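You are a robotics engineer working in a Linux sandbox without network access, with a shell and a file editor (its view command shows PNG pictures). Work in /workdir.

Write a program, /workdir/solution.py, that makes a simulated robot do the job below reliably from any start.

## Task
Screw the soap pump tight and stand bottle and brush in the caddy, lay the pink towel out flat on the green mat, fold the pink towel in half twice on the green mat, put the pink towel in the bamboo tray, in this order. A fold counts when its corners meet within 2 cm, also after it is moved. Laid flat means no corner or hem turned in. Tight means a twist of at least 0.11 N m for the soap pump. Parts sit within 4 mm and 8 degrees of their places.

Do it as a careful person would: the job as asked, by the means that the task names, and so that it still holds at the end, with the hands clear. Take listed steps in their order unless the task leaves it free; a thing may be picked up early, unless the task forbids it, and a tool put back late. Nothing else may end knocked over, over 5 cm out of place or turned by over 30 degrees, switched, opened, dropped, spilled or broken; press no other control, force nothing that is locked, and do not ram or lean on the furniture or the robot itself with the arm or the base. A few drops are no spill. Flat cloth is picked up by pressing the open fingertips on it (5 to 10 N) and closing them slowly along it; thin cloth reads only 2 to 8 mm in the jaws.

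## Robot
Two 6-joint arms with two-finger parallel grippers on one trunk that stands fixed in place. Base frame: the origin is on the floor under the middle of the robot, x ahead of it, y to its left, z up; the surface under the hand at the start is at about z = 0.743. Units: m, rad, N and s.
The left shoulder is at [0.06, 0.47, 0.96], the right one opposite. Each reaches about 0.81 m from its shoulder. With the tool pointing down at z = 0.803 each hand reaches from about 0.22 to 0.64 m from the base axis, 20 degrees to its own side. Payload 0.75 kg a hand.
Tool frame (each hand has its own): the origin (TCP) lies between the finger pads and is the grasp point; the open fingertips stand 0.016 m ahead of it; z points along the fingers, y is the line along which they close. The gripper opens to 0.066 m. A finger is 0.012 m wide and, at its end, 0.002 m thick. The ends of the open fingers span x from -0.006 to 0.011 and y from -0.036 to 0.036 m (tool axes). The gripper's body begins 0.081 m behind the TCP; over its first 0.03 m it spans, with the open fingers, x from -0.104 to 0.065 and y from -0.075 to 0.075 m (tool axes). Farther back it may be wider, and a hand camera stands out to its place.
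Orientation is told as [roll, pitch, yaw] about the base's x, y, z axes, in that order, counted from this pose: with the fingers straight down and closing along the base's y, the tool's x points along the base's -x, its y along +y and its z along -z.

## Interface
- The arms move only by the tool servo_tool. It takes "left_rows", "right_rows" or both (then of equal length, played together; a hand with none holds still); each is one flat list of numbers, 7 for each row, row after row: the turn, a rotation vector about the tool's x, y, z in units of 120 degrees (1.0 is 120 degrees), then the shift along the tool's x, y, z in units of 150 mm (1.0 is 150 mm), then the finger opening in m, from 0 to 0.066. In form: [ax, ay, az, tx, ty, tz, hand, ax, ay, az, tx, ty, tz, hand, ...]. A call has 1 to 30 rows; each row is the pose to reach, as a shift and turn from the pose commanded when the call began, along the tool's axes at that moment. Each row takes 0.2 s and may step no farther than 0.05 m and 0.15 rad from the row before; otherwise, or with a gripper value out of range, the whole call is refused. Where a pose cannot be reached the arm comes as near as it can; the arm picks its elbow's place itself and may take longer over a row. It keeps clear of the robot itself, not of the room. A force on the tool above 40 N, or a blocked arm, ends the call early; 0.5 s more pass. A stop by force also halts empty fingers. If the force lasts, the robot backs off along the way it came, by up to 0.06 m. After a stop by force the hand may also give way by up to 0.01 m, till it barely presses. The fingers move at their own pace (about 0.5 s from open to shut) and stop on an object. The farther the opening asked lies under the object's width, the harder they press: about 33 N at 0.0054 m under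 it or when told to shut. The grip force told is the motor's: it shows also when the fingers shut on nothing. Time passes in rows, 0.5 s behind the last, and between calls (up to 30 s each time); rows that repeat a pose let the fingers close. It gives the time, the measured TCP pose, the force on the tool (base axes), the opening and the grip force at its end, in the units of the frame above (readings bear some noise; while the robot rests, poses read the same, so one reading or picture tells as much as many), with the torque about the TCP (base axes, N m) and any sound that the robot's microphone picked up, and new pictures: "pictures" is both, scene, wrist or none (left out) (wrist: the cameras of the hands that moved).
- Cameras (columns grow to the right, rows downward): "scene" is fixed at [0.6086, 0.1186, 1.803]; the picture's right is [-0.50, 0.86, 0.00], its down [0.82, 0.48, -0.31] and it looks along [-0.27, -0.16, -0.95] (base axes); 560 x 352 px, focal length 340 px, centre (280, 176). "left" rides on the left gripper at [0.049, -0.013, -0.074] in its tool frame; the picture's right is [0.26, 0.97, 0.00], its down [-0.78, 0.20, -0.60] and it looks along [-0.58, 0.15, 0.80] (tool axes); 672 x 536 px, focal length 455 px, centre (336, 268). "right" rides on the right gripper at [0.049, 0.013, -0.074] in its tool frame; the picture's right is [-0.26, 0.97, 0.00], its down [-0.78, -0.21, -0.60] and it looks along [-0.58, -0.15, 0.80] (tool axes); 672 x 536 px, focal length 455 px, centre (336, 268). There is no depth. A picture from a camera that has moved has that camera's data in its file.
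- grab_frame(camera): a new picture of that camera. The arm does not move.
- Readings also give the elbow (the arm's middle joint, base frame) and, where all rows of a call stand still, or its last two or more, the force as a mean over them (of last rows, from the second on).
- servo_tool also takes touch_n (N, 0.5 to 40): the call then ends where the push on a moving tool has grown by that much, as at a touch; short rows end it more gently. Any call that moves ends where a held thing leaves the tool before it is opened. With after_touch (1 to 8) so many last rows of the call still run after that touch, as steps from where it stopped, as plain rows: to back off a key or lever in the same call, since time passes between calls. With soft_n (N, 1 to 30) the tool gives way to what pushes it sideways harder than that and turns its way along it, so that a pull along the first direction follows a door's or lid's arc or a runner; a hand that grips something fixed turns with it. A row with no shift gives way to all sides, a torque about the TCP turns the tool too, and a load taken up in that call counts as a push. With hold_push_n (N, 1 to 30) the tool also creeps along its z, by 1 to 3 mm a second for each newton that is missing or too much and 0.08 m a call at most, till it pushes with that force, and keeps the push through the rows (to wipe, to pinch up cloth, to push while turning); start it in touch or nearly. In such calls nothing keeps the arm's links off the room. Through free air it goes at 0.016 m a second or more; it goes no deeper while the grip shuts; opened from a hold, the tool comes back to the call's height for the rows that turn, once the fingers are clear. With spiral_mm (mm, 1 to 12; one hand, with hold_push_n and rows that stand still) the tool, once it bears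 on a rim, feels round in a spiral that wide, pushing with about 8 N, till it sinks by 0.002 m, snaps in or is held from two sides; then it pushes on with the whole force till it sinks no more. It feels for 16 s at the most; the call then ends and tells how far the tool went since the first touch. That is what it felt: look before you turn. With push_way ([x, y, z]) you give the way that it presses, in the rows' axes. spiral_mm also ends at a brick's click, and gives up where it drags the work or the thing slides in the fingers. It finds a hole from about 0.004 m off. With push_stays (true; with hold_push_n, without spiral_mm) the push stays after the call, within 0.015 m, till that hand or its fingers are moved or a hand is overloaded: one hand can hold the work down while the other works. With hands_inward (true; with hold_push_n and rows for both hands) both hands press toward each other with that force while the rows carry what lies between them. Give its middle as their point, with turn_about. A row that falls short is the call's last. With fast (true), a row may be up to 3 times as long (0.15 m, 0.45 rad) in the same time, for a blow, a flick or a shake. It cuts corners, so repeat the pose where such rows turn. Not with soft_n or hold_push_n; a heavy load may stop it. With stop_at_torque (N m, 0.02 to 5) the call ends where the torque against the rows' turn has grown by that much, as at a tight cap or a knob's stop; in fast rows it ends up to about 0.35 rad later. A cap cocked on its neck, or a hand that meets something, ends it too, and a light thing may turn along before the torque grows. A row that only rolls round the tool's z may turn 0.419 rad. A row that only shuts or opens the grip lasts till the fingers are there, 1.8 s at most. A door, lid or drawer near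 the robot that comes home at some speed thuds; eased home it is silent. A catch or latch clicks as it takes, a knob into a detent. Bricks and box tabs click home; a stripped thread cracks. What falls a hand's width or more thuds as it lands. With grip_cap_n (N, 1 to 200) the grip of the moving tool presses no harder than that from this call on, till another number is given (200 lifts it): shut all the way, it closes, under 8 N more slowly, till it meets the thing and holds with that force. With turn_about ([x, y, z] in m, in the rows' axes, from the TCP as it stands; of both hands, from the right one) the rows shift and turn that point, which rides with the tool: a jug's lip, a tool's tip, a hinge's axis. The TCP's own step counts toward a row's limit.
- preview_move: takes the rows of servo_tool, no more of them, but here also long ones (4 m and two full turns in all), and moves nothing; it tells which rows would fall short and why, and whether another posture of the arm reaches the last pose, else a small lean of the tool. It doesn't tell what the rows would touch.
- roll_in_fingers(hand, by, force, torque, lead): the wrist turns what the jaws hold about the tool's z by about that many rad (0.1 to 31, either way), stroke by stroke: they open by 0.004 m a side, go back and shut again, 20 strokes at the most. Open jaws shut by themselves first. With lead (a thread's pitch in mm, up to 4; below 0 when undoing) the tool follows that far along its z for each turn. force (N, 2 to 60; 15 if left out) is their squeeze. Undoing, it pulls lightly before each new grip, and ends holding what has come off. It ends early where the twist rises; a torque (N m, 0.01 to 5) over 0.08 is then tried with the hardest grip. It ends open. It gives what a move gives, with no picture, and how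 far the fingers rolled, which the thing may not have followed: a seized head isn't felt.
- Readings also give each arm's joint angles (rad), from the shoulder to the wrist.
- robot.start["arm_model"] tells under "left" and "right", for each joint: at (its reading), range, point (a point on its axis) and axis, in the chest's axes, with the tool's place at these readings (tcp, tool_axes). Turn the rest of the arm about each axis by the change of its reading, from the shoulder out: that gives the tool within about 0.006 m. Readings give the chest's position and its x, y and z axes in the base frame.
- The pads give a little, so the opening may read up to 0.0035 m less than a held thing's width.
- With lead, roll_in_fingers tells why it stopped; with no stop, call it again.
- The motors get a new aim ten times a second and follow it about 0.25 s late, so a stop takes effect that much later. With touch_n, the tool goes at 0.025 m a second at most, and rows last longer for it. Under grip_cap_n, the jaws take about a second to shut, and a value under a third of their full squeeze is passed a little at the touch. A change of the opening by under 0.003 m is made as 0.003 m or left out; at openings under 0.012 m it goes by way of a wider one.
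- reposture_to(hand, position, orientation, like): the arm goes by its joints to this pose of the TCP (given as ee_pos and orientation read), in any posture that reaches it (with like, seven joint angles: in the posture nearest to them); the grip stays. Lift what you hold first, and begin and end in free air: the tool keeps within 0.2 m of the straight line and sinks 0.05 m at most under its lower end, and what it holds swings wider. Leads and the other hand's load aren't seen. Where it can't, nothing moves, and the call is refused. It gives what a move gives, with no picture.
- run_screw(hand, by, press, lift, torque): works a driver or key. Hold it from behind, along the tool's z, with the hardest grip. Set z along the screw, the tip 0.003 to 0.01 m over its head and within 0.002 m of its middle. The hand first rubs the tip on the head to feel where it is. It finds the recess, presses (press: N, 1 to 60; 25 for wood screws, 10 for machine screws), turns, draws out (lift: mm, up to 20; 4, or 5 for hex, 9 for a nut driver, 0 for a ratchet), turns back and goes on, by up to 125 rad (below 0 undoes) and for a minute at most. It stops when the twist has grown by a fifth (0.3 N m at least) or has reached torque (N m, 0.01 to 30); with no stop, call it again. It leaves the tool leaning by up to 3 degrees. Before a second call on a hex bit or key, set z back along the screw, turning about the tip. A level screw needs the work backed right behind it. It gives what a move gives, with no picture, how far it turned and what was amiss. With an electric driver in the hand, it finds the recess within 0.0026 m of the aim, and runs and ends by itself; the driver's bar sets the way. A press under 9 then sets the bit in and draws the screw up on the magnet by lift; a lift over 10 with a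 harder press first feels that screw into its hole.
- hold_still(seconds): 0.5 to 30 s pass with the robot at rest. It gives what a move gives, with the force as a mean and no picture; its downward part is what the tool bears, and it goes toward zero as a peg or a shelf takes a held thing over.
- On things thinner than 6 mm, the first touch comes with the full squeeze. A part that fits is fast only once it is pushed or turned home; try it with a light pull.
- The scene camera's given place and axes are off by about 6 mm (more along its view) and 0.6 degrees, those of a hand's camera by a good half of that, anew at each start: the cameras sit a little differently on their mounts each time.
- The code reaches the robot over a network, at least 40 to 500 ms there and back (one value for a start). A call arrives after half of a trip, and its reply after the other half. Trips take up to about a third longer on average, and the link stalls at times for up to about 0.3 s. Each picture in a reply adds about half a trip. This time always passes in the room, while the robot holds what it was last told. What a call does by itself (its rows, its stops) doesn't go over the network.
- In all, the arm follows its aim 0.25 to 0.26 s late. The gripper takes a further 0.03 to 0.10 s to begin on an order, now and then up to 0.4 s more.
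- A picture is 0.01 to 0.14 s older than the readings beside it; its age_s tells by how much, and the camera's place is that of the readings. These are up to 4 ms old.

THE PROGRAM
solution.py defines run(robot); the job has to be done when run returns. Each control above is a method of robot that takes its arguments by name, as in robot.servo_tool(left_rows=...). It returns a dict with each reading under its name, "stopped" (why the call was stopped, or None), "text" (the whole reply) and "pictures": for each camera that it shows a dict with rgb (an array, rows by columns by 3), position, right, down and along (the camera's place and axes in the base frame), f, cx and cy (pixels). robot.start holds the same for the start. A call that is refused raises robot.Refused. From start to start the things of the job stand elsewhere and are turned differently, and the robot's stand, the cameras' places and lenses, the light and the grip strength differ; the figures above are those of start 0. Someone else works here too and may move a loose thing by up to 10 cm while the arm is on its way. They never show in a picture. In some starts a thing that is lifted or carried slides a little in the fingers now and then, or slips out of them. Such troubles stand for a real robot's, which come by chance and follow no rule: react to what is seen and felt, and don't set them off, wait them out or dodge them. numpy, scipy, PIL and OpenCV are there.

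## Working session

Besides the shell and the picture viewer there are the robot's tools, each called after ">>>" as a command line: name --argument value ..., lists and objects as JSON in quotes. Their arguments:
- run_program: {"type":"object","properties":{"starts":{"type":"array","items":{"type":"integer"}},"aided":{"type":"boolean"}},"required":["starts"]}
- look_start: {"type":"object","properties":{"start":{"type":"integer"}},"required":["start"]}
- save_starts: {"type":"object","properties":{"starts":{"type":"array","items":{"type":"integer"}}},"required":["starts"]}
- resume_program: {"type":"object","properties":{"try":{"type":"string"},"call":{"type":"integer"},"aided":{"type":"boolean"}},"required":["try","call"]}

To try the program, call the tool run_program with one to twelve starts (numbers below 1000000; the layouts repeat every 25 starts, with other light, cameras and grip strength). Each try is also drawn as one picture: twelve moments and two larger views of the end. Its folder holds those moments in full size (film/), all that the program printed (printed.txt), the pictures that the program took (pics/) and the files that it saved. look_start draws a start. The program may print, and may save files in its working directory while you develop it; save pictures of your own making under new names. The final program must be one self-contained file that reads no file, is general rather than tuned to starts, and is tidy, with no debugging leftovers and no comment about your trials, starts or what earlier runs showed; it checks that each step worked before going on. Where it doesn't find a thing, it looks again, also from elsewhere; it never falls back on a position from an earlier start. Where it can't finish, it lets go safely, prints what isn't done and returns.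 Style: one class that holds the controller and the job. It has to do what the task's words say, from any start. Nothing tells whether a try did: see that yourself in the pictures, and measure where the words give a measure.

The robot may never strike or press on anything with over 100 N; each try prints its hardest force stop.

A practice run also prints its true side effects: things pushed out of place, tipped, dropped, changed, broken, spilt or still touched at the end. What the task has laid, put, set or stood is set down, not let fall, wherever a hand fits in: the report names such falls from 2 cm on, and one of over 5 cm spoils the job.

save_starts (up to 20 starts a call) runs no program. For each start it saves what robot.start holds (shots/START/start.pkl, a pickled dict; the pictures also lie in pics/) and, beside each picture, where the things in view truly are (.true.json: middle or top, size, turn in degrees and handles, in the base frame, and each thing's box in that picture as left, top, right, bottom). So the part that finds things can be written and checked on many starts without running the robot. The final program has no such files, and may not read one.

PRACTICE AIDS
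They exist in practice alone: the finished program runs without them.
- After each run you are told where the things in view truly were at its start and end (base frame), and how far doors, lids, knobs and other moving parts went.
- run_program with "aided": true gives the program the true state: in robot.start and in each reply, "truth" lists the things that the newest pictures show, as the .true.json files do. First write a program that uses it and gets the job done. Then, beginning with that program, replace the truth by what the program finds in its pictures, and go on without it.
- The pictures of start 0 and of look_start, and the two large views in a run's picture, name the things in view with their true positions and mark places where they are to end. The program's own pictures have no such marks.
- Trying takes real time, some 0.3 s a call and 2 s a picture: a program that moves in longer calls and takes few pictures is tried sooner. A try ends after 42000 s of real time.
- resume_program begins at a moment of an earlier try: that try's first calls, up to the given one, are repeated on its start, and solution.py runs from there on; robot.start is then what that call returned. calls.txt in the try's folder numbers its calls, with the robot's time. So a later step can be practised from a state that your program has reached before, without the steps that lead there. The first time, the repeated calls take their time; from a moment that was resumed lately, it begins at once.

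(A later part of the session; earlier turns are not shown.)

```bash
cd /workdir/dev; cat src/p_towel.py
```

```text
    # ------------------------------------------------------------ holding cloth

    def fingertip(self, hand):
        position, axes = self.goal(hand)
        return position + axes @ FINGERTIP

    def spin(self, hand):
        """How far the hand is rolled against the plane of its arm."""
        arm = self.arm[hand]
        return -arm.goal[5] * arm.links.sense[5] - arm.goal[3] * arm.links.sense[3] * np.cos(arm.goal[4])

    def unleaned(self, hand):
        """The tool's axes as they are turned now, but with the fingers straight down."""
        axes = self.goal(hand)[1]
        return turn(turn_between(axes[:, 2], -UP)) @ axes

    def reaching(self, hand, tip, axes):
        """These tool axes, swung outward just enough for the fingertips to reach a point."""
        hinge = level(self.outward(hand, tip) - np.pi / 2)
        for lean in np.radians(np.arange(0, 120, 3)):
            leaned = turn(lean * hinge) @ axes
            if self.within_reach(hand, tip - leaned @ FINGERTIP, leaned):
                return leaned
        raise Failure(f"the {hand} hand cannot reach {np.round(tip, 3)}")

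    def pinch_axes(self, hand, tip, closing, freedom=0.0, roll=0.0):
        """A tool that closes about along a heading; roll lowers the finger that lies toward that heading."""
        out = self.outward(hand, tip)
        options = sorted(((lean, off, flip) for lean in np.radians(np.arange(-20, 53, 4)) for flip in (0, np.pi)
                          for off in np.linspace(-freedom, freedom, 7 if freedom else 1)),
                         key=lambda option: abs(option[0]) + 0.7 * abs(option[1]) + 0.1 * option[2])
        for margin, roll in ((0.012, roll), (0.003, roll), (0.003, roll / 2), (0.0, 0.0)):
            for lean, off, flip in options:
                yaw = out + wrap(closing + off - np.pi / 2 - out, np.pi)
                axes = turn(roll * level(closing + off + np.pi / 2)) @ tool_axes(yaw + flip, lean, yaw)
                if abs(wrap(yaw + flip - out)) < 2.2 and all(
                        self.has_room(tip + 0.012 * UP + shift * level(closing) - axes @ FINGERTIP, axes, 0.0, None, margin, hand)
                        for shift in (-0.012, 0.012)):
                    return axes
        raise Failure(f"the {hand} hand cannot reach {np.round(tip, 3)}")

    def trace(self, tips, axes=None, step=0.03, **options):
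        """Leads the fingertips of one or both hands through lists of points, in step with each other."""
        legs = {hand: [] for hand in tips}
        for hand, points in tips.items():
            joints = self.arm[hand].goal
            for point, frame in zip(points, axes[hand] if axes else [self.unleaned(hand)] * len(points)):
                frame = self.reaching(hand, point, frame)
                leg = np.array([joints] + self.line(hand, point - frame @ FINGERTIP, frame, step / 3, joints))
                legs[hand].append(leg)
                joints = leg[-1]
        counts = [round(max(max(1, (len(leg) - 1) * max(1 / 3, np.abs(np.diff(leg, axis=0)).max() / 0.28)) for leg in both))
                  for both in zip(*legs.values())]
        return self.follow({hand: [row for leg, count in zip(legs[hand], counts) for row in resampled(leg, count)]
                            for hand in tips}, **options)

    def carry_cloth(self, tips, axes=None, step=0.04):
        stopped = self.trace(tips, axes, step)
        if not all(self.holds_cloth(hand) for hand in tips):
            raise Failure("the towel slipped from the fingers")
        if stopped:
            raise Failure("the towel could not be moved")

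    def come_over(self, grips):
        """Brings open hands through free air to above their grips."""
        paths = {}
        for hand, grip in grips.items():
            top = at_height(grip.start, SAFE_Z)
            frame = self.reaching(hand, top, grip.axes)
            paths[hand] = self.arc(hand, self.solve(hand, top - frame @ FINGERTIP, frame))
        self.follow(paths, dict.fromkeys(grips, OPEN))
        for hand in grips:
            if not self.arm[hand].sure:
                self.resync(hand)

    def rise(self, *hands):
        self.trace({hand: [at_height(self.fingertip(hand), max(SAFE_Z, self.fingertip(hand)[2]))] for hand in hands}, step=0.045)

    def slide_fingers(self, ends, opening, rows, wait=0, **options):
        """After so many rows at rest, moves the fingers steadily to an opening while their middle goes to a point."""
        paths, openings = {}, {}
        shares = np.r_[np.zeros(wait), np.linspace(0, 1, rows + 1)[1:], 1, 1]
        for hand, end in ends.items():
            arm, axes = self.arm[hand], self.reaching(hand, end, self.goal(hand)[1])
            paths[hand] = arm.goal + shares[:, None] * (self.line(hand, end - axes @ FINGERTIP, axes)[-1] - arm.goal)
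            openings[hand] = arm.opening + shares * (opening - arm.opening)
        return self.follow(paths, openings, free=False, **options)

    def press(self, tips, axes, opening):
        """Lowers the fingertips toward points until they press on something. Returns how much higher they aim then."""
        axes = {hand: [frame] * 2 for hand, frame in axes.items()}
        self.trace({hand: [tip + 0.04 * UP, tip + 0.015 * UP] for hand, tip in tips.items()}, axes,
                   openings=dict.fromkeys(tips, opening))
        give = {hand: PRESS * np.clip((norm((tip - self.arm[hand].links.shoulder)[:2]) / 0.52) ** 2, 0.5, 1.3)
                for hand, tip in tips.items()}
        rise = {hand: -give[hand] for hand in tips}
        before = {hand: self.reading[hand + "_contact_force"][2] for hand in tips}
        for _ in range(3):
            stopped = self.trace({hand: [tip + rise[hand] * UP] for hand, tip in tips.items()}, axes, 0.008, free=False)
            if stopped:
                return {hand: self.fingertip(hand)[2] - tip[2] - give[hand] for hand, tip in tips.items()}
            errors = {hand: self.pose(hand)[0][2] - self.goal(hand)[0][2] - give[hand] for hand in tips}
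            self.say("press", mm(list(errors.values())), "rise", mm(list(rise.values())), [mm(self.pose(hand)[0] - self.goal(hand)[0]).tolist() for hand in tips], "F", [round(self.reading[hand + "_contact_force"][2] - before[hand]) for hand in tips])
            rise = {hand: rise[hand] + errors[hand] for hand in tips}
            if all(errors[hand] > -0.35 * give[hand] for hand in tips):
                break
        return rise

    def shut(self, hands, rows):
        """Closes the fingers steadily while the arms stand still."""
        tracks = {hand: np.c_[np.tile(self.arm[hand].command, (rows + 3, 1)),
                              np.r_[np.linspace(self.arm[hand].opening, 0, rows + 1), 0, 0]] for hand in hands}
        for hand in hands:
            self.arm[hand].opening = 0.0
        self.play(tracks, grip_cap_n=200)

    def pinch(self, grips):
        """Presses the open fingertips on the cloth, closes them along it, and lifts them a little."""
        axes = {hand: grip.axes for hand, grip in grips.items()}
        span = max(grip.span for grip in grips.values())
        if self.pushing():
            self.trace({hand: [grip.start + 0.04 * UP, grip.start + 0.006 * UP] for hand, grip in grips.items()},
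                       {hand: [frame] * 2 for hand, frame in axes.items()}, openings=dict.fromkeys(grips, span))
            way = {"push_way": (-UP @ [*axes.values()][0]).tolist()} if len(grips) == 1 else {}
            stopped = self.slide_fingers({hand: grip.end + 0.006 * UP for hand, grip in grips.items()}, 0.0, 10, 7,
                                         grip_cap_n=200, hold_push_n=4, **way)
            self.say("pushed", [mm(self.pose(h)[0] + self.pose(h)[1] @ FINGERTIP - g.end).tolist() for h, g in grips.items()], [self.reading[h + "_contact_force"] for h in grips], self.tail()[:200])
            if stopped:
                self.shut(grips, 3)
        else:
            rise = self.press({hand: grip.start for hand, grip in grips.items()}, axes, span)
            ends = {hand: grip.end + rise[hand] * UP for hand, grip in grips.items()}
            if all(grip.start is grip.end for grip in grips.values()):
                if any(norm(end - self.fingertip(hand)) > 0.002 for hand, end in ends.items()):
                    self.slide_fingers(ends, span, 1)
                self.shut(grips, 9)
            elif self.slide_fingers(ends, 0.0, 10, grip_cap_n=200):
                self.shut(grips, 3)
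        self.trace({hand: [self.fingertip(hand) + 0.03 * UP] for hand in grips}, {hand: [axes[hand]] for hand in grips},
                   0.015, free=False)
        for hand in grips:
            if not self.arm[hand].sure:
                self.resync(hand)
        self.say("width", [float(mm(self.width(hand))) for hand in grips], [mm(self.pose(h)[0] - self.goal(h)[0]).tolist() for h in grips])
        return all(self.holds_cloth(hand) for hand in grips)

    def top_grip(self, hand, point, closing, freedom, layers):
        """A grip in which both fingers gather the cloth between them."""
        axes = self.pinch_axes(hand, at_height(point, MAT_Z), closing, freedom)
        point = at_height(point, MAT_Z + layers * LAYER + 0.005 * abs(axes[2, 0]))
        return SimpleNamespace(start=point, end=point, axes=axes, span=0.054)

    def edge_grip(self, hand, edge, outward, span=0.054, roll=0.1, height=LAYER, freedom=0.0):
        """A grip in which one finger holds the cloth down at a height while the other sweeps its edge up against it."""
        edge = at_height(edge, MAT_Z)
        axes = self.pinch_axes(hand, edge - 0.035 * outward, heading(outward), freedom, roll)
        across = axes[:, 1] * np.sign(axes[:, 1] @ outward)
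        inner = at_height(edge + 0.006 * unit(at_height(across, 0)) - span * across, MAT_Z + height + 0.005 * abs(axes[2, 0]))
        return SimpleNamespace(start=inner + span / 2 * across, end=inner - 0.001 * UP, axes=axes, span=span)

    def holds_cloth(self, hand):
        return 0.001 < self.width(hand) < 0.03

    def lay_down(self, ends, way, drop, axes=None, lean=0.0):
        """Lifts the held cloth clear and lays it down, trailing behind the hands as they go one way to their ends."""
        axes = axes or {hand: self.unleaned(hand) for hand in ends}
        starts = {hand: at_height(end - (drop + 0.04) * way, MAT_Z + drop + 0.04) for hand, end in ends.items()}
        self.carry_cloth({hand: [at_height(self.fingertip(hand), start[2] + 0.01), start + 0.02 * UP, start]
                          for hand, start in starts.items()}, {hand: [self.unleaned(hand), axes[hand], axes[hand]] for hand in ends})
        self.tw()
        leaned = {hand: turn(lean * np.cross(UP, way)) @ axes[hand] for hand in ends}
        self.carry_cloth({hand: [starts[hand] + 0.08 * way - 0.055 * UP, end - 0.03 * way + 0.02 * UP, end]
                          for hand, end in ends.items()}, {hand: [axes[hand], leaned[hand], leaned[hand]] for hand in ends}, 0.025)
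        self.tw()

    def release_cloth(self, ways, opening, stroke=0.0):
        """Opens the hands so that the finger on one side moves away and the other follows by a stroke, and lifts them."""
        across = {hand: at_height(self.goal(hand)[1][:, 1], 0) for hand in ways}
        self.slide_fingers({hand: self.fingertip(hand) + (opening / 2 + stroke) * np.sign(across[hand] @ way) * across[hand]
                            for hand, way in ways.items()}, opening, 5)
        self.rise(*ways)

    def watch(self, hand, target, distance, slant=0.4, bearing=None):
        """A picture of a target from a hand's camera, taken as steeply as the arm allows."""
        camera = self.arm[hand].camera
        bearing = self.outward(hand, target) if bearing is None else bearing
        for slant in np.arange(slant, 1.7, 0.05):
            ahead, axes = tool_axes(bearing, slant)[:, 2], tool_axes(bearing, slant - 0.62)
            axes = turn(turn_between(axes @ camera.axes[:, 2], ahead)) @ axes
            position = target - distance * ahead - axes @ camera.position
            if self.within_reach(hand, position, axes):
                break
        self.travel(hand, position, axes, OPEN)
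        return self.look(hand)

    def on_mat(self, x, y, z=0.0):
        return at_height(self.mat, MAT_Z) + about_z(self.mat[2]) @ [x, y, z]

    def survey(self, layers=1):
        """The towel as the scene camera shows it with the arms out of the way."""
        self.park(*HANDS)
        self.scene = self.look("scene")
        sheet = sheet_of(cloth_map([self.scene], MAT_Z + LAYER * (layers + 1) / 4)[0])
        self.say("sheet", mm(sheet.middle), mm(sheet.size), "area %.3f" % (sheet.area / TOWEL.prod()), np.round([corner_angle(sheet, c) for c in sheet.corners], 2), [has_open_edge(sheet, s) for s in (-1, 1)], lies_flat(sheet)); self.tw()
        return sheet

    # ------------------------------------------------------------ spreading the towel

    def grab_heap(self, sheet):
        """Takes the towel by the tip that sticks out most, or else anywhere. Returns the hand that holds it."""
        middle = sheet.points.mean(0)
        hand = "left" if middle[1] > 0.05 else "right"
        for attempt in range(4):
            cloth = cloth_map([self.watch(hand, middle, 0.42)], MAT_Z + 0.008)[0]
            if attempt == 0:
                points = GRID[cloth]
                far = points[np.argmax(norm(points - points.mean(0)))]
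                tip, inward = cloth_tip(cloth, unit(far - points.mean(0)), far)
                place = tip + 0.028 * inward, heading(inward) + np.pi / 2, 0.6
            else:
                depth = cv2.distanceTransform(cloth.astype(np.uint8), cv2.DIST_L2, 5) * CELL
                points = GRID[depth > min(0.01 + 0.015 * attempt, 0.8 * depth.max())]
                point = points[np.argmin(norm(points - [0.4, 0.2 * SIDE[hand], 0]))]
                place = point, self.outward(hand, point) + np.pi / 2, 0.4
            self.say("heap", attempt, mm(place[0]))
            try:
                grip = self.top_grip(hand, *place, 1 + (attempt > 0))
            except Failure:
                continue
            if self.pinch({hand: grip}):
                return hand
        raise Failure("the towel could not be picked up")

    def take_lowest_corner(self, holder, taker, bite):
        """Lifts the towel clear by one hand, and the other takes its lowest corner. Returns how far down that hung."""
        side = SIDE[holder]
        top = np.array([0.38, 0.1 * side, 1.45])
        self.carry_cloth({holder: [at_height(top, 1.08), top]}, step=0.04)
        plumb = self.fingertip(holder), UP
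        for _ in range(3):
            first = lowest_ray(self.watch(taker, top - 0.46 * UP, 0.38, 1.5, 1.65 * side))
            tip = meeting_point([first, plumb], [1, 0.01])
            axes = tool_axes(self.outward(taker, tip), np.pi / 2)
            self.swing(taker, tip + bite * UP - 0.15 * axes[:, 2], axes)
            for distance in (0.075, -0.01):
                sights = []
                for _ in range(3):
                    sights.append(lowest_ray(self.look(taker)))
                    self.set_fingers(taker, OPEN, 1)
                tip = meeting_point([first, plumb] + sights, [1, 0.01, 1, 1, 1])
                self.say("tip", mm(tip), [mm(meeting_point([first, one], [1, 3]) - tip).tolist() for one in sights]); self.tw()
                self.move(taker, tip + bite * UP - distance * axes[:, 2] - PAD_X * axes[:, 0], step=0.02)
            self.look(taker)
            self.set_fingers(taker, 0.0, 4, grip_cap_n=200)
            self.say("length", int(1000 * norm(tip - plumb[0])), "width", mm(self.width(taker))); self.tw()
            if self.holds_cloth(taker):
                return norm(tip - plumb[0])
            self.move(taker, tip + bite * UP - 0.13 * axes[:, 2], opening=OPEN)
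        raise Failure("the towel's corner could not be taken")

    def side_by_side(self, holder):
        """Brings the hands from one over the other to the same height, the fingers down."""
        ends, paths = {}, {}
        self.carry_cloth({holder: [self.fingertip(holder) + [0, 0.04 * SIDE[holder], -0.09]]})
        for hand in HANDS:
            tip = np.array([0.36, 0.15 * SIDE[hand], 1.1])
            axes = self.reaching(hand, tip, self.unleaned(hand))
            ends[hand] = self.solve(hand, tip - axes @ FINGERTIP, axes)
        count = max(len(self.arc(hand, ends[hand])) for hand in HANDS)
        stopped = self.follow({hand: resampled(np.array([self.arm[hand].goal, ends[hand]]), count) for hand in HANDS})
        if stopped or not all(self.holds_cloth(hand) for hand in HANDS):
            raise Failure("the towel slipped from the fingers")

    def take_diagonal(self, sheet):
        """Passes the towel from hand to hand until they hold opposite corners. Returns the length between them."""
        hand = self.grab_heap(sheet)
        for enough, bite in ((0.49, 0.024), (0.46, 0.024), (0.45, 0.024), (1.0, 0.06), (0.47, 0.024), (0.44, 0.024), (0.43, 0.024)):
            other = HANDS[hand == "left"]
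            length = self.take_lowest_corner(hand, other, bite)
            self.side_by_side(hand)
            if length > enough:
                return length - bite
            self.set_fingers(hand, OPEN)
            hand = other
        raise Failure("the towel's corners were not found")

    def lay_out(self, side, span, height, axes=None):
        """Lays the towel on the mat by the corners of a long edge, which ends on the near (-1) or far (1) side."""
        ahead = np.clip(0.4 - self.mat[0], -0.022, 0.022) + side * (TOWEL[0] / 2 - 0.042)
        self.lay_down({hand: self.on_mat(ahead, SIDE[hand] * span / 2 - 0.015, height) for hand in HANDS},
                      side * level(self.mat[2]), TOWEL[0] - 0.03, axes)
        self.release_cloth({hand: np.array([side, 0.5 * SIDE[hand], 0]) for hand in HANDS}, 0.04, 0.02)

    def shake_out(self, sheet):
        """Finds opposite corners, lays the towel down by them, and changes one for a corner of a long edge."""
        span = min(self.take_diagonal(sheet), 0.465)
        self.lay_down({hand: np.array([0.51, self.mat[1] - 0.04 + SIDE[hand] * span / 2, MAT_Z + 0.02]) for hand in HANDS},
                      level(0), 0.235)
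        hand, tip = top_flap(self.look("scene"), self.mat[1] - 0.04)
        self.release_cloth({hand: level(SIDE[hand] * np.pi / 2)}, 0.05)
        for _ in range(3):
            view = self.watch(hand, at_height(tip, MAT_Z), 0.33)
            tip, inward = cloth_tip(cloth_map([view], MAT_Z + 0.005)[0], level(SIDE[hand] * np.radians(160)), tip)
            self.say("flap", hand, mm(tip), inward)
            if self.pinch({hand: self.edge_grip(hand, tip + 0.003 * inward, -inward, freedom=0.6)}):
                return self.lay_out(-1, 0.385, 0.016)
        raise Failure("the towel's corner could not be picked up")

    def lift_edge(self, corners, side):
        """Takes a long edge by its two corners. Returns the way along it."""
        along = unit(corners["left"] - corners["right"])
        grips = {hand: self.edge_grip(hand, corners[hand] - SIDE[hand] * INSET * along, side * np.cross(along, UP))
                 for hand in HANDS}
        self.come_over(grips)
        if not self.pinch(grips):
            raise Failure("the towel's corners could not be picked up")
        self.tw()
        return along

    def lay_again(self, sheet, side):
        """Lifts the towel by the two free corners of a long edge, so that whatever is turned in falls open."""
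        along = self.lift_edge({hand: sheet.corners[side, SIDE[hand]] for hand in HANDS}, side)
        span = min(norm(self.fingertip("left") - self.fingertip("right")) + 0.02, TOWEL[1] + 0.008 - 2 * INSET)
        swing = about_z(self.mat[2] + np.pi / 2 - heading(along))
        self.lay_out(side, span, 0.012, {hand: swing @ self.unleaned(hand) for hand in HANDS})

    def spread_towel(self):
        """Returns the towel once it lies flat on the mat."""
        side = 1
        for _ in range(6):
            sheet = self.survey()
            if lies_flat(sheet) and np.all(np.abs(sheet.points - self.on_mat(0, 0))[:, :2] < MAT_HALF + 0.004):
                return sheet
            sides = [one for one in (side, -side) if has_open_edge(sheet, one)]
            if sides:
                self.lay_again(sheet, sides[0])
            else:
                self.shake_out(sheet)
            side = -sides[0] if sides else 1
        raise Failure("the towel does not come to lie flat")

    def drop_towel(self):
        """After a step has failed: lowers what the hands still hold onto the mat, and lets go."""
        holding = [hand for hand in HANDS if self.holds_cloth(hand)]
        for hand in HANDS:
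            if hand not in holding:
                self.set_fingers(hand, OPEN)
                self.rise(hand)
                self.park(hand)
        if holding:
            self.rise(*holding)
            apart = (len(holding) - 1) * 0.13
            self.trace({hand: [self.on_mat(0, SIDE[hand] * (apart or 0.08), height) for height in (0.3, 0.05)] for hand in holding})
            self.release_cloth({hand: SIDE[hand] * level(np.pi / 2) for hand in holding}, OPEN)

    # ------------------------------------------------------------ folding the towel

    def close_map(self, hand, spot, layers, distance=0.36):
        """The towel as a hand's camera shows it from over a spot; the scene camera fills in the rest."""
        return cloth_map([self.scene, self.watch(hand, at_height(spot, MAT_Z), distance, 0.1, 0.0)], MAT_Z + layers * LAYER / 2)[0]

    def place_hands(self, paths, axes, ways, stroke):
        """Carries held cloth through lists of points, stops exactly at the last, and lets go."""
        self.carry_cloth(paths, axes, 0.02)
        self.follow({hand: [self.arm[hand].goal] for hand in paths})
        self.say("placed", [mm(self.pose(h)[0] - self.goal(h)[0]).tolist() for h in paths]); self.tw()
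        self.release_cloth(ways, 0.035, stroke)

    def fold_long(self, sheet):
        """Carries the far corners over onto the near ones."""
        corners = {-1: {}, 1: {}}
        for hand in HANDS:
            cloth = self.close_map(hand, (sheet.corners[1, SIDE[hand]] + sheet.corners[-1, SIDE[hand]]) / 2, 1)
            for side in corners:
                corners[side][hand] = corner_near(cloth, sheet.corners[side, SIDE[hand]], (sheet.axes * [side, SIDE[hand], 0]).T[:2])
        self.say("corners", [mm(c[:2]).tolist() for s in corners.values() for c in s.values()]); self.tw()
        first = self.lift_edge(corners[1], 1)
        along = unit(corners[-1]["left"] - corners[-1]["right"])
        across, paths = np.cross(along, UP), {}
        span = norm(corners[1]["left"] - corners[1]["right"]) - 2 * INSET
        for hand in HANDS:
            start = self.fingertip(hand)
            end = (corners[-1]["left"] + corners[-1]["right"]) / 2 + (SIDE[hand] * span / 2 + 0.003) * along + 0.049 * across
            paths[hand] = [at_height(start + share * (end - start), MAT_Z + height)
                           for share, height in ((0.3, 0.085), (0.55, 0.095), (0.8, 0.06), (0.95, 0.028), (1, 0.018))]
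        swing = about_z(heading(along) - heading(first))
        self.place_hands(paths, {hand: [swing @ self.unleaned(hand)] * 5 for hand in HANDS}, dict.fromkeys(HANDS, -across), 0.0)

    def fold_across(self, sheet):
        """Carries the right end of the doubled towel over onto its left end."""
        across, along = sheet.axes[:, 0], sheet.axes[:, 1]
        span, roll, stroke = self.option("across", (0.066, 0.17, 0.03), (0.054, 0.2, 0.025))
        corner = corner_near(self.close_map("right", sheet.corners[-1, -1] + 0.05 * across, 2, 0.3), sheet.corners[-1, -1], [-across, -along])
        grips = {"right": self.edge_grip("right", corner + 0.055 * across, -along, span, roll, 2 * LAYER)}
        self.say("corner", mm(corner))
        self.come_over(grips)
        if not self.pinch(grips):
            raise Failure("the towel could not be picked up")
        self.tw(); self.look("right")
        axes = self.unleaned("right")
        apex = np.array([self.fingertip("right")[0], -0.235, MAT_Z + 0.22])
        self.carry_cloth({"right": [apex, apex + 0.07 * along - 0.025 * UP]}, {"right": [axes] * 2}, 0.025)
        self.tw()
        cloth = cloth_map([self.look("scene")], MAT_Z + LAYER)[0] & (GRID[..., 1] > -0.06)
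        base = sheet_of(cloth)
        across, along = base.axes[:, 0], base.axes[:, 1]
        corner = corner_near(cloth, base.corners[-1, 1], [-across, along])
        self.say("base", mm(corner), mm(base.size), along)
        end = at_height(corner + 0.055 * across - (span - 0.014) * along, MAT_Z + 0.03)
        self.place_hands({"right": [end - 0.03 * along + 0.025 * UP, end]}, {"right": [base.axes @ sheet.axes.T @ axes] * 2},
                         {"right": along}, stroke)

    def move_stack(self, sheet, middle, way):
        """Takes the folded towel by its spine, and lays it round a point with the spine facing one way."""
        outward = -sheet.axes[:, 1]
        span, roll, scoop = self.option("stack", (0.066, 0.25, 0), (0.05, 0.33, 0), (0.066, 0.75, 1))
        spine = sheet.middle + sheet.size[1] / 2 * outward
        cloth = self.close_map("right", spine, 5, 0.3)
        spine = np.mean([corner_near(cloth, spine + k * sheet.size[0] / 2 * sheet.axes[:, 0], [k * sheet.axes[:, 0], outward]) for k in (-1, 1)], 0)
        grip = self.edge_grip("right", spine + 0.003 * outward, outward, span, roll, span * np.sin(roll) if scoop else 0.022)
        if scoop:
            grip.end = at_height(spine - 0.035 * outward, MAT_Z + 0.016)
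        self.say("spine", mm(spine), mm(grip.end))
        self.come_over({"right": grip})
        if not self.pinch({"right": grip}):
            raise Failure("the towel could not be picked up")
        self.tw(); self.look("right")
        peel = ((0.02, 0.06), (0.1, 0.135), (0.16, 0.185), (0.18, 0.245))
        end = middle + (sheet.size[1] / 2 - (spine - grip.end) @ outward) * way
        axes = about_z(heading(way) - heading(outward)) @ grip.axes
        self.carry_cloth({"right": [at_height(grip.end - back * outward, MAT_Z + height) for back, height in peel]},
                         {"right": [grip.axes] * 4}, 0.025)
        self.tw()
        laying = [at_height(end - back * way, MAT_Z + height) for back, height in peel[::-1]] + [at_height(end, grip.end[2] + 0.005)]
        self.carry_cloth({"right": [laying[0] + 0.01 * UP]}, {"right": [axes]}, 0.025)
        self.tw()
        self.carry_cloth({"right": laying}, {"right": [axes] * 5}, 0.02)
        self.tw()
        self.slide_fingers({"right": self.fingertip("right") + axes @ grip.axes.T @ (grip.start - grip.end)}, span, 7)
        self.trace({"right": [self.fingertip("right") + 0.012 * way + 0.03 * UP]}, {"right": [axes]}, 0.015)
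        self.rise("right")

    def stow(self, sheet):
        if not self.notice(self.look("scene"), TRAY):
            raise Failure("the tray was not found")
        floor, frame = self.things[TRAY.name]
        self.move_stack(sheet, floor, frame[:, 0] * np.sign(frame[0, 0]))
```

```bash
cd /workdir/dev; cat src/a_head.py src/c_cloth.py
```

```text
"""Screws the pump on the soap bottle, fills the caddy, then spreads, folds and stows the towel."""
from types import SimpleNamespace

import cv2
import numpy as np
from scipy.ndimage import binary_fill_holes, gaussian_filter1d, map_coordinates
from scipy.optimize import least_squares
from scipy.spatial.transform import Rotation

HANDS = ("left", "right")
SIDE = {"left": 1.0, "right": -1.0}
UP = np.array([0.0, 0.0, 1.0])
DOWNWARD = np.diag([-1.0, 1.0, -1.0])
OPEN = 0.066
TIP = 0.0165                # fingertips ahead of the TCP
PAD_X = 0.0025              # middle of the pads along the tool's x
TABLE_Z, MAT_Z = 0.740, 0.743
MAT_HALF = np.array([0.185, 0.26])
TOWEL = np.array([0.297, 0.435])
LAYER = 0.006               # thickness of the towel
INSET = 0.018               # of a grip from the corner of the towel
FINGERTIP = np.array([0.0035, 0.0, TIP])
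PRESS = 0.005               # aiming this far under a surface presses it with about 7 N
SAFE_Z = 0.94               # above everything on the table
PLATFORM_X, PLATFORM_Z = 0.175, 0.84
BASE_RADIUS = 0.1           # kept free round each shoulder
CELL = 0.002                # of the map of the table
GRID = np.stack(np.meshgrid(np.arange(0.17, 0.87, CELL), np.arange(-0.64, 0.46, CELL), 0.0, indexing="ij"), -1)[:, :, 0]

# Straight edges of a finger as the hand's camera sees them (tool axes, y counted from the pad).
FINGER_EDGES = np.array([[[-1.25, 0.0, 16.5], [-21.7, 5.67, -40.0]],
                         [[-1.25, 0.0, 16.5], [2.8, 0.0, 16.7]],
                         [[8.42, 2.24, 16.9], [16.0, 17.8, -20.0]]]) / 1000
# Joint angles from which a hand's camera sees several edges of the mat.
SURVEY_POSTURES = np.array([[1.0, -0.3, 2.3, 0.0, 0.5, 2.0], [0.3, 0.6, 0.8, 0.9, 1.6, 1.5],
                            [1.1, -0.3, 2.3, -0.8, 1.0, 0.0], [0.0, 0.5, 1.4, 0.6, 1.9, -1.1],
                            [0.1, -0.7, 2.5, 0.5, 0.7, -2.6]])
PARK_POSTURE = np.array([-0.5, -0.45, 1.95, 0.0, 1.55, 0.0])
# Spots on the mat that suit the arms' reach: for the bottle, and for the pump lying and standing.
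BOTTLE_SPOT, LYING_SPOT, STANDING_SPOT = np.array([[0.31, 0.03, MAT_Z], [0.33, 0.195, MAT_Z], [0.45, 0.11, MAT_Z]])


class Failure(Exception):
    """A step of the job could not be done."""


# ---------------------------------------------------------------- geometry

def turn(vector):
    return cv2.Rodrigues(np.asarray(vector, float))[0]


def turn_of(matrix):
    return Rotation.from_matrix(matrix).as_rotvec()


def turn_between(first, second):
    axis = np.cross(first, second)
    return unit(axis) * np.arctan2(norm(axis), first @ second)


def resampled(rows, count):
    """So many rows in even steps along these, without the first."""
    times = np.linspace(0, len(rows) - 1, count + 1)[1:]
    return np.array([np.interp(times, np.arange(len(rows)), column) for column in rows.T]).T


def about_z(angle):
    c, s = np.cos(angle), np.sin(angle)
    return np.array([[c, -s, 0], [s, c, 0], [0, 0, 1]])


def about_y(angle):
    c, s = np.cos(angle), np.sin(angle)
    return np.array([[c, 0, s], [0, 1, 0], [-s, 0, c]])


def norm(vector):
    return np.linalg.norm(vector, axis=-1)


def unit(vector):
    return vector / (norm(vector)[..., None] + 1e-12)


def wrap(angle, period=2 * np.pi):
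    return (angle + period / 2) % period - period / 2


def heading(vector):
    return np.arctan2(vector[1], vector[0])


def level(angle):
    return np.array([np.cos(angle), np.sin(angle), 0.0])


def at_height(point, z):
    return np.array([point[0], point[1], z])


def tool_axes(yaw, lean=0.0, toward=None):
    """Fingers down and turned by yaw, then swung by lean toward a heading (default: the yaw)."""
    toward = yaw if toward is None else toward
    return turn(lean * level(toward - np.pi / 2)) @ about_z(yaw) @ DOWNWARD


def arm_links(model, chest):
    """Link lengths and joint senses of an arm, from the robot's own description."""
    points, axes, angles = np.array(model["point"]), np.array(model["axis"]), np.array(model["at"])
    upper, fore, hand = points[3] - points[1], points[5] - points[3], model["tcp"] - points[5]
    sense = np.sign([axes[0, 2], 1, 1, axes[4] @ fore, 1, axes[6] @ hand])
    bend = np.arctan2(upper @ level(angles[0] * sense[0]), upper[2]) - angles[1]
    return SimpleNamespace(shoulder=points[1] + chest, upper=norm(upper), bend=bend, fore=norm(fore),
                           hand=norm(hand), sense=sense, limits=np.delete(model["range"], 2, 0))


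def arm_points(links, joints):
    """Elbow, wrist, TCP and tool axes at these joint angles."""
    a = joints * links.sense
    waist = about_z(a[0])
    elbow = links.shoulder + links.upper * (waist @ about_y(a[1] + links.bend))[:, 2]
    forearm = waist @ about_y(a[1] + a[2])
    wrist = elbow + links.fore * forearm[:, 2]
    axes = forearm @ about_z(a[3]) @ about_y(a[4]) @ about_z(a[5])
    return elbow, wrist, wrist + links.hand * axes[:, 2], axes


def forward(links, joints):
    return arm_points(links, joints)[2:]


def inverse(links, position, axes, near, margin=0.0):
    """The joint angles nearest to `near` that give this pose; None where there are none."""
    reach = position - links.hand * axes[:, 2] - links.shoulder
    radius, span = np.hypot(reach[0], reach[1]), norm(reach)
    cosine = (links.upper ** 2 + span ** 2 - links.fore ** 2) / (2 * links.upper * span)
    if abs(cosine) > 1:
        return None
    upper = np.arctan2(radius, reach[2]) - np.arccos(cosine)
    fore = np.arctan2(radius - links.upper * np.sin(upper), reach[2] - links.upper * np.cos(upper))
    rest = (about_z(heading(reach)) @ about_y(fore)).T @ axes
    options = []
    for flip in (1, -1):
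        roll = np.arctan2(flip * rest[1, 2], flip * rest[0, 2])
        pitch = flip * np.arccos(np.clip(rest[2, 2], -1, 1))
        spin = heading(((about_z(roll) @ about_y(pitch)).T @ rest)[:, 0])
        joints = links.sense * [heading(reach), upper - links.bend, fore - upper + links.bend, roll, pitch, spin]
        if np.all(joints > links.limits[:, 0] + margin) and np.all(joints < links.limits[:, 1] - margin):
            options.append(joints)
    return min(options, key=lambda joints: norm(joints - near), default=None)


def sag_and_friction(links, joints):
    """How far each soft joint hangs from its command, and half the width of its friction band."""
    elbow, wrist, tcp, _ = arm_points(links, joints)
    out = level(joints[0] * links.sense[0])
    r_elbow, r_wrist, r_tcp = ((point - links.shoulder) @ out for point in (elbow, wrist, tcp))
    on_shoulder = 7.6 * r_elbow + 7.6 * r_wrist + 3.9 * r_tcp
    on_elbow = 7.6 * (r_wrist - r_elbow) + 3.9 * (r_tcp - r_elbow)
    sag = np.array([0, 3.4 * on_shoulder, 1.5 * on_elbow, 0, 0, 0])
    band = np.array([3, 3 + 2.2 * abs(on_shoulder), 5 + 2 * abs(on_elbow), 4, 6, 4])
    return sag / 1000, band / 1000


# ---------------------------------------------------------------- pictures

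def project(view, points):
    local = (points - view.position) @ view.axes
    return local[..., :2] / np.maximum(local[..., 2:], 1e-3) * view.f + view.centre


def rays(view, pixels):
    flat = (np.asarray(pixels, float) - view.centre) / view.f
    return np.concatenate([flat, np.ones(flat.shape[:-1] + (1,))], -1) @ view.axes.T


def on_plane(view, pixels, z):
    ray = rays(view, pixels)
    return view.position + ray * ((z - view.position[2]) / np.minimum(ray[..., 2:], -1e-3))


def shifted(view, change):
    """The view with its camera moved and turned by a small change (base axes)."""
    return SimpleNamespace(**{**vars(view), "position": view.position + change[:3],
                              "axes": turn(change[3:6]) @ view.axes})


def sample(image, pixels):
    where = [pixels[..., 1], pixels[..., 0]]
    if image.ndim == 2:
        return map_coordinates(image, where, order=1, mode="nearest")
    return np.stack([map_coordinates(plane, where, order=1, mode="nearest") for plane in np.moveaxis(image, 2, 0)], -1)


def within(image, pixels, border=2):
    return np.all((pixels >= border) & (pixels <= np.array(image.shape[1::-1]) - 1 - border), axis=-1)


def colours(rgb, white=1.0, blur=0.8):
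    """Brightness, redness and blueness (both as logarithms against green) of a picture."""
    image = (cv2.GaussianBlur(rgb.astype(np.float32), (0, 0), blur) + 2) / np.float32(white)
    return image[..., 1], np.log(image[..., 0] / image[..., 1]), np.log(image[..., 2] / image[..., 1])


def opened(mask, size):
    return cv2.morphologyEx(mask.astype(np.uint8), cv2.MORPH_OPEN, np.ones((size, size), np.uint8))


def blobs(mask, least):
    """The connected parts of a mask with at least so many pixels, the largest first."""
    count, labels, stats, _ = cv2.connectedComponentsWithStats(mask.astype(np.uint8))
    order = sorted(range(1, count), key=lambda k: -stats[k, cv2.CC_STAT_AREA])
    return [labels == k for k in order if stats[k, cv2.CC_STAT_AREA] >= least]


def outline(mask):
    contours = cv2.findContours(mask.astype(np.uint8), cv2.RETR_EXTERNAL, cv2.CHAIN_APPROX_NONE)[0]
    return max(contours, key=len)[:, 0].astype(float)


def peak_places(profiles):
    """For each row, where its highest value lies, to a fraction of a sample."""
    best = np.clip(np.argmax(profiles, 1), 1, profiles.shape[1] - 2)
    before, top, after = (profiles[np.arange(len(best)), best + k] for k in (-1, 0, 1))
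    return best + np.clip(0.5 * (before - after) / np.minimum(before - 2 * top + after, -1e-9), -1, 1)


def green_mask(rgb):
    bright, red, blue = colours(rgb, blur=1.0)
    return opened((red + blue < -0.28) & (red < -0.08) & (red > -0.55) & (blue < -0.04) & (bright > 28), 5)


def mat_border(rgb, reach):
    """Pixels on the border between the green mat and the table, and the table's colour there."""
    image = cv2.GaussianBlur(rgb.astype(np.float32), (0, 0), 1.0) + 2
    steps = np.linspace(-reach, reach, 21)
    pixels, table = [np.zeros((0, 2))], [np.zeros((0, 3))]
    for part in blobs(green_mask(rgb), 1500):
        border = gaussian_filter1d(outline(part), 3, axis=0, mode="wrap")
        normal = unit(np.roll(border, -3, 0) - np.roll(border, 3, 0))[::5, ::-1] * [-1, 1]
        lines = border[::5, None] + normal[:, None] * steps[:, None]
        seen = sample(image, lines)
        inner, outer = seen[:, :3, 0].mean(1), seen[:, -4:].mean(1)
        good = within(rgb, lines).all(1) & (outer[:, 0] > 1.6 * inner) & (outer.max(1) < 1.3 * outer.min(1))
        place = (peak_places(np.gradient(seen[..., 0], axis=1)) - 10) * reach / 10
        pixels.append((border[::5] + normal * place[:, None])[good])
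        table.append(outer[good])
    return np.vstack(pixels), np.vstack(table)


def mat_corners(mat):
    flat = np.array([[-1, -1], [1, -1], [1, 1], [-1, 1]]) * MAT_HALF @ about_z(mat[2])[:2, :2].T + mat[:2]
    return np.c_[flat, np.full(4, MAT_Z)]


def border_misfit(view, pixels, mat):
    """Distance in pixels from each border pixel to the nearest edge of the mat."""
    corners = mat_corners(mat) - view.position
    planes = np.cross(corners, np.roll(corners, -1, 0))
    misfit = rays(view, pixels) @ (planes / norm((planes @ view.axes)[:, :2])[:, None]).T * view.f
    return misfit[np.arange(len(misfit)), np.argmin(np.abs(misfit), 1)]


def finger_edges(opening):
    edges = FINGER_EDGES + [0, opening / 2, 0]
    return np.vstack([edges, edges * [1, -1, 1]])


def fit_mount(camera, image):
    """Corrects a hand camera's place in the tool frame from the open fingers' outline in a picture."""
    edges, change = finger_edges(OPEN), np.zeros(6)
    which = np.repeat(np.arange(6), [40, 8, 40] * 2)
    along = np.concatenate([np.linspace(0.1, 1, 40), np.linspace(0.3, 1.6, 8), np.linspace(0.1, 1, 40)] * 2)
    points = edges[which, 0] + (edges[which, 1] - edges[which, 0]) * along[:, None]
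    inside = np.array([[0.004, sign * (OPEN / 2 + 0.003), -0.005] for sign in np.repeat([1, -1], 3)])

    def lines(view):
        ends = project(view, edges)
        normal = unit(ends[:, 1] - ends[:, 0])[:, ::-1] * [-1, 1]
        return ends[:, 0], normal * np.sign(np.sum((ends[:, 0] - project(view, inside)) * normal, 1))[:, None]

    for reach in (50, 20, 6, 3):
        view = shifted(camera, change)
        steps = np.arange(-reach, reach + 0.1, 0.5)
        start, normal = project(view, points), lines(view)[1][which]
        across = start[:, None] + normal[:, None] * steps[:, None]
        seen = sample(image, across)
        rise = np.gradient(np.log(seen + 10) if reach > 6 else seen, axis=1)
        good = within(image, start, 8) & (seen[:, -1] > 1.3 * seen.min(1))
        found = start + normal * (peak_places(rise) * 0.5 - reach)[:, None]

        def misfit(x):
            origin, outward = lines(shifted(camera, x))
            distance = np.sum((found - origin[which]) * outward[which], 1)
            return np.r_[distance[good], x / ([0.006] * 3 + [0.008] * 3)]

        change = least_squares(misfit, change, loss="soft_l1" if reach > 6 else "cauchy",
                               f_scale=max(reach / 20, 0.5), x_scale=0.002).x
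    return shifted(camera, change)



# ---------------------------------------------------------------- the towel in pictures

def finger_mask(view):
    """The part of a hand camera's picture that its own fingers hide."""
    mask = np.zeros(view.rgb.shape[:2], np.uint8)
    if view.name != "scene":
        for edges in finger_edges(view.opening).reshape(2, 3, 2, 3):
            ends = project(view.mount, edges)
            far = ends[:, 0] + 2000 * unit(ends[:, 1] - ends[:, 0])
            cv2.fillConvexPoly(mask, cv2.convexHull(np.int32([ends[0, 0], ends[2, 0], far[0], far[2]])), 1)
    return cv2.dilate(mask, np.ones((13, 13), np.uint8)) > 0


def pink_mask(view):
    bright, red, blue = colours(view.rgb, view.white)
    pink = (red > 0.12) & (red + blue > 0.14) & (blue > -0.12) & (bright * np.expm1(red) > 0.05)
    return (opened(pink, 3) > 0) & ~finger_mask(view)


def cloth_map(views, z):
    """Two maps of the table: where the towel is, and where it surely is not. Later views overrule earlier ones."""
    cloth, bare = np.zeros((2,) + GRID.shape[:2], bool)
    for view in views:
        pixels = project(view, GRID + z * UP)
        pink = pink_mask(view)
        bright = colours(view.rgb, view.white)[0]
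        clear = ((green_mask(view.rgb) > 0) | (bright > 0.5)) & ~finger_mask(view)
        known = cv2.morphologyEx((clear | pink).astype(np.uint8), cv2.MORPH_CLOSE, np.ones((7, 7), np.uint8))
        known = within(pink, pixels) & (sample(known.astype(np.float32), pixels) > 0.99)
        pink = sample(pink.astype(np.float32), pixels) > 0.5
        cloth, bare = np.where(known, pink, cloth), np.where(known, ~pink, bare)
    parts = blobs(cloth, 150)
    if not parts:
        raise Failure("the towel is not in view")
    return binary_fill_holes(parts[0]), bare


def cloth_tip(cloth, direction, near=None):
    """The point of the cloth that lies farthest in a direction, and the way from it into the cloth."""
    points = GRID[cloth]
    if near is not None:
        points = points[norm(points[:, :2] - near[:2]) < 0.06]
    if len(points) < 50:
        raise Failure("the towel's corner is not in view")
    for _ in range(2):
        tip = points[np.argsort(points @ direction)[-3:]].mean(0)
        direction = unit(tip - points[norm(points - tip) < 0.035].mean(0))
        points = points[norm(points - tip) < 0.05]
    return tip, -direction


def edge_strength(view, start, direction, z):
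    """How clearly an edge runs across the cloth from a point, about in a direction."""
    image = np.log(cv2.GaussianBlur(view.rgb.sum(2, dtype=np.float32), (0, 0), 0.6) + 10)
    inside = cv2.erode(pink_mask(view).astype(np.uint8), np.ones((5, 5), np.uint8)).astype(np.float32)
    best = 0.0
    for angle in heading(direction) + np.radians(np.arange(-14, 15, 2)):
        pixels = project(view, at_height(start, z) + np.arange(0.015, 0.1, 0.002)[:, None, None] * level(angle)
                         + np.arange(-0.016, 0.0161, 0.002)[:, None] * level(angle + np.pi / 2))
        weight = sample(inside, pixels).min(1)
        best = max(best, np.ptp(np.diff(sample(image, pixels), axis=1).T @ weight / (weight.sum() + 3)))
    return best


def top_flap(view, middle):
    """Of a towel laid down by two opposite corners: the side on which the upper flap's tip lies, and that tip.

    The upper flap's edge runs on across the lower one from the notch between the two tips."""
    cloth = cloth_map([view], MAT_Z + LAYER)[0]
    tips = {hand: cloth_tip(cloth & (SIDE[hand] * (GRID[..., 1] - middle) > 0), level(np.pi - 0.35 * SIDE[hand]))[0]
            for hand in HANDS}
    rim = GRID[tuple(np.int32(outline(cloth)).T[::-1])]
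    span = tips["left"] - tips["right"]
    share, depth = (rim - tips["right"]) @ span / (span @ span), (rim - tips["right"]) @ np.cross(unit(span), UP)
    notch = rim[np.argmax(np.where((share > 0.2) & (share < 0.8) & (depth < 0.11), depth, -1))]
    hand = max(HANDS, key=lambda hand: edge_strength(view, notch, notch - tips[hand], MAT_Z + LAYER))
    return hand, tips[hand]


def sheet_of(cloth):
    """The smallest rectangle round the cloth: its pose and size, and the cloth's own corners in it."""
    points = GRID[cloth] + MAT_Z * UP
    axes = about_z(wrap(np.radians(cv2.minAreaRect(np.float32(points[:, :2]))[2]), np.pi / 2))
    local = points @ axes
    low, high = np.percentile(local, [0.5, 99.5], axis=0)
    corners = {(i, k): points[np.argsort(local @ [i, k, 0])[-3:]].mean(0) for i in (-1, 1) for k in (-1, 1)}
    return SimpleNamespace(middle=axes @ (low + high) / 2, axes=axes, size=(high - low)[:2] / 0.99 + CELL,
                           corners=corners, points=points, area=len(points) * CELL ** 2)


def corner_angle(sheet, corner):
    """The angle between the cloth's two edges at a corner."""
    distance = norm(sheet.points - sheet.corners[corner])
    return np.sum((distance > 0.04) & (distance < 0.08)) * CELL ** 2 / ((0.08 ** 2 - 0.04 ** 2) / 2)


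def has_open_edge(sheet, side):
    """Whether a whole long edge with two free corners lies on the near (-1) or far (1) side."""
    length = norm(sheet.corners[side, 1] - sheet.corners[side, -1])
    return abs(length - TOWEL[1] + 0.015) < 0.035 and all(1.25 < corner_angle(sheet, (side, k)) < 2.0 for k in (-1, 1))


def lies_flat(sheet):
    """Whether the cloth shows the towel's full size, with four sharp corners."""
    gaps = [norm(corner - sheet.middle - sheet.axes @ [i * TOWEL[0] / 2, k * TOWEL[1] / 2, 0])
            for (i, k), corner in sheet.corners.items()]
    return sheet.area > 0.975 * TOWEL.prod() and max(gaps) < 0.016


def corner_near(cloth, guess, ways):
    """Where two edges of the cloth, which face these two ways, meet near a guess."""
    local, place = (GRID[cloth] - guess) @ np.transpose(ways), np.zeros(2)
    for k in (0, 1, 0, 1):
        band = (np.abs(local[:, 1 - k] - place[1 - k] + 0.028) < 0.02) & (np.abs(local[:, k]) < 0.03)
        place[k] = np.count_nonzero(band) * CELL ** 2 / 0.04 - 0.03
    return guess + place @ ways


def lowest_ray(view):
    """The line of sight to the lowest point of the hanging towel."""
    parts = blobs(pink_mask(view), 500)
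    if not parts:
        raise Failure("the towel slipped from the fingers")
    ray = unit(rays(view, outline(parts[0])))
    return view.position, unit(ray[np.argsort(ray[:, 2])[:8]].mean(0))


def meeting_point(lines, weights):
    """The point nearest to several lines, each given as (origin, direction)."""
    across = [weight * (np.eye(3) - np.outer(way, way)) for (_, way), weight in zip(lines, weights)]
    return np.linalg.solve(sum(across), sum(matrix @ origin for matrix, (origin, _) in zip(across, lines)))
```

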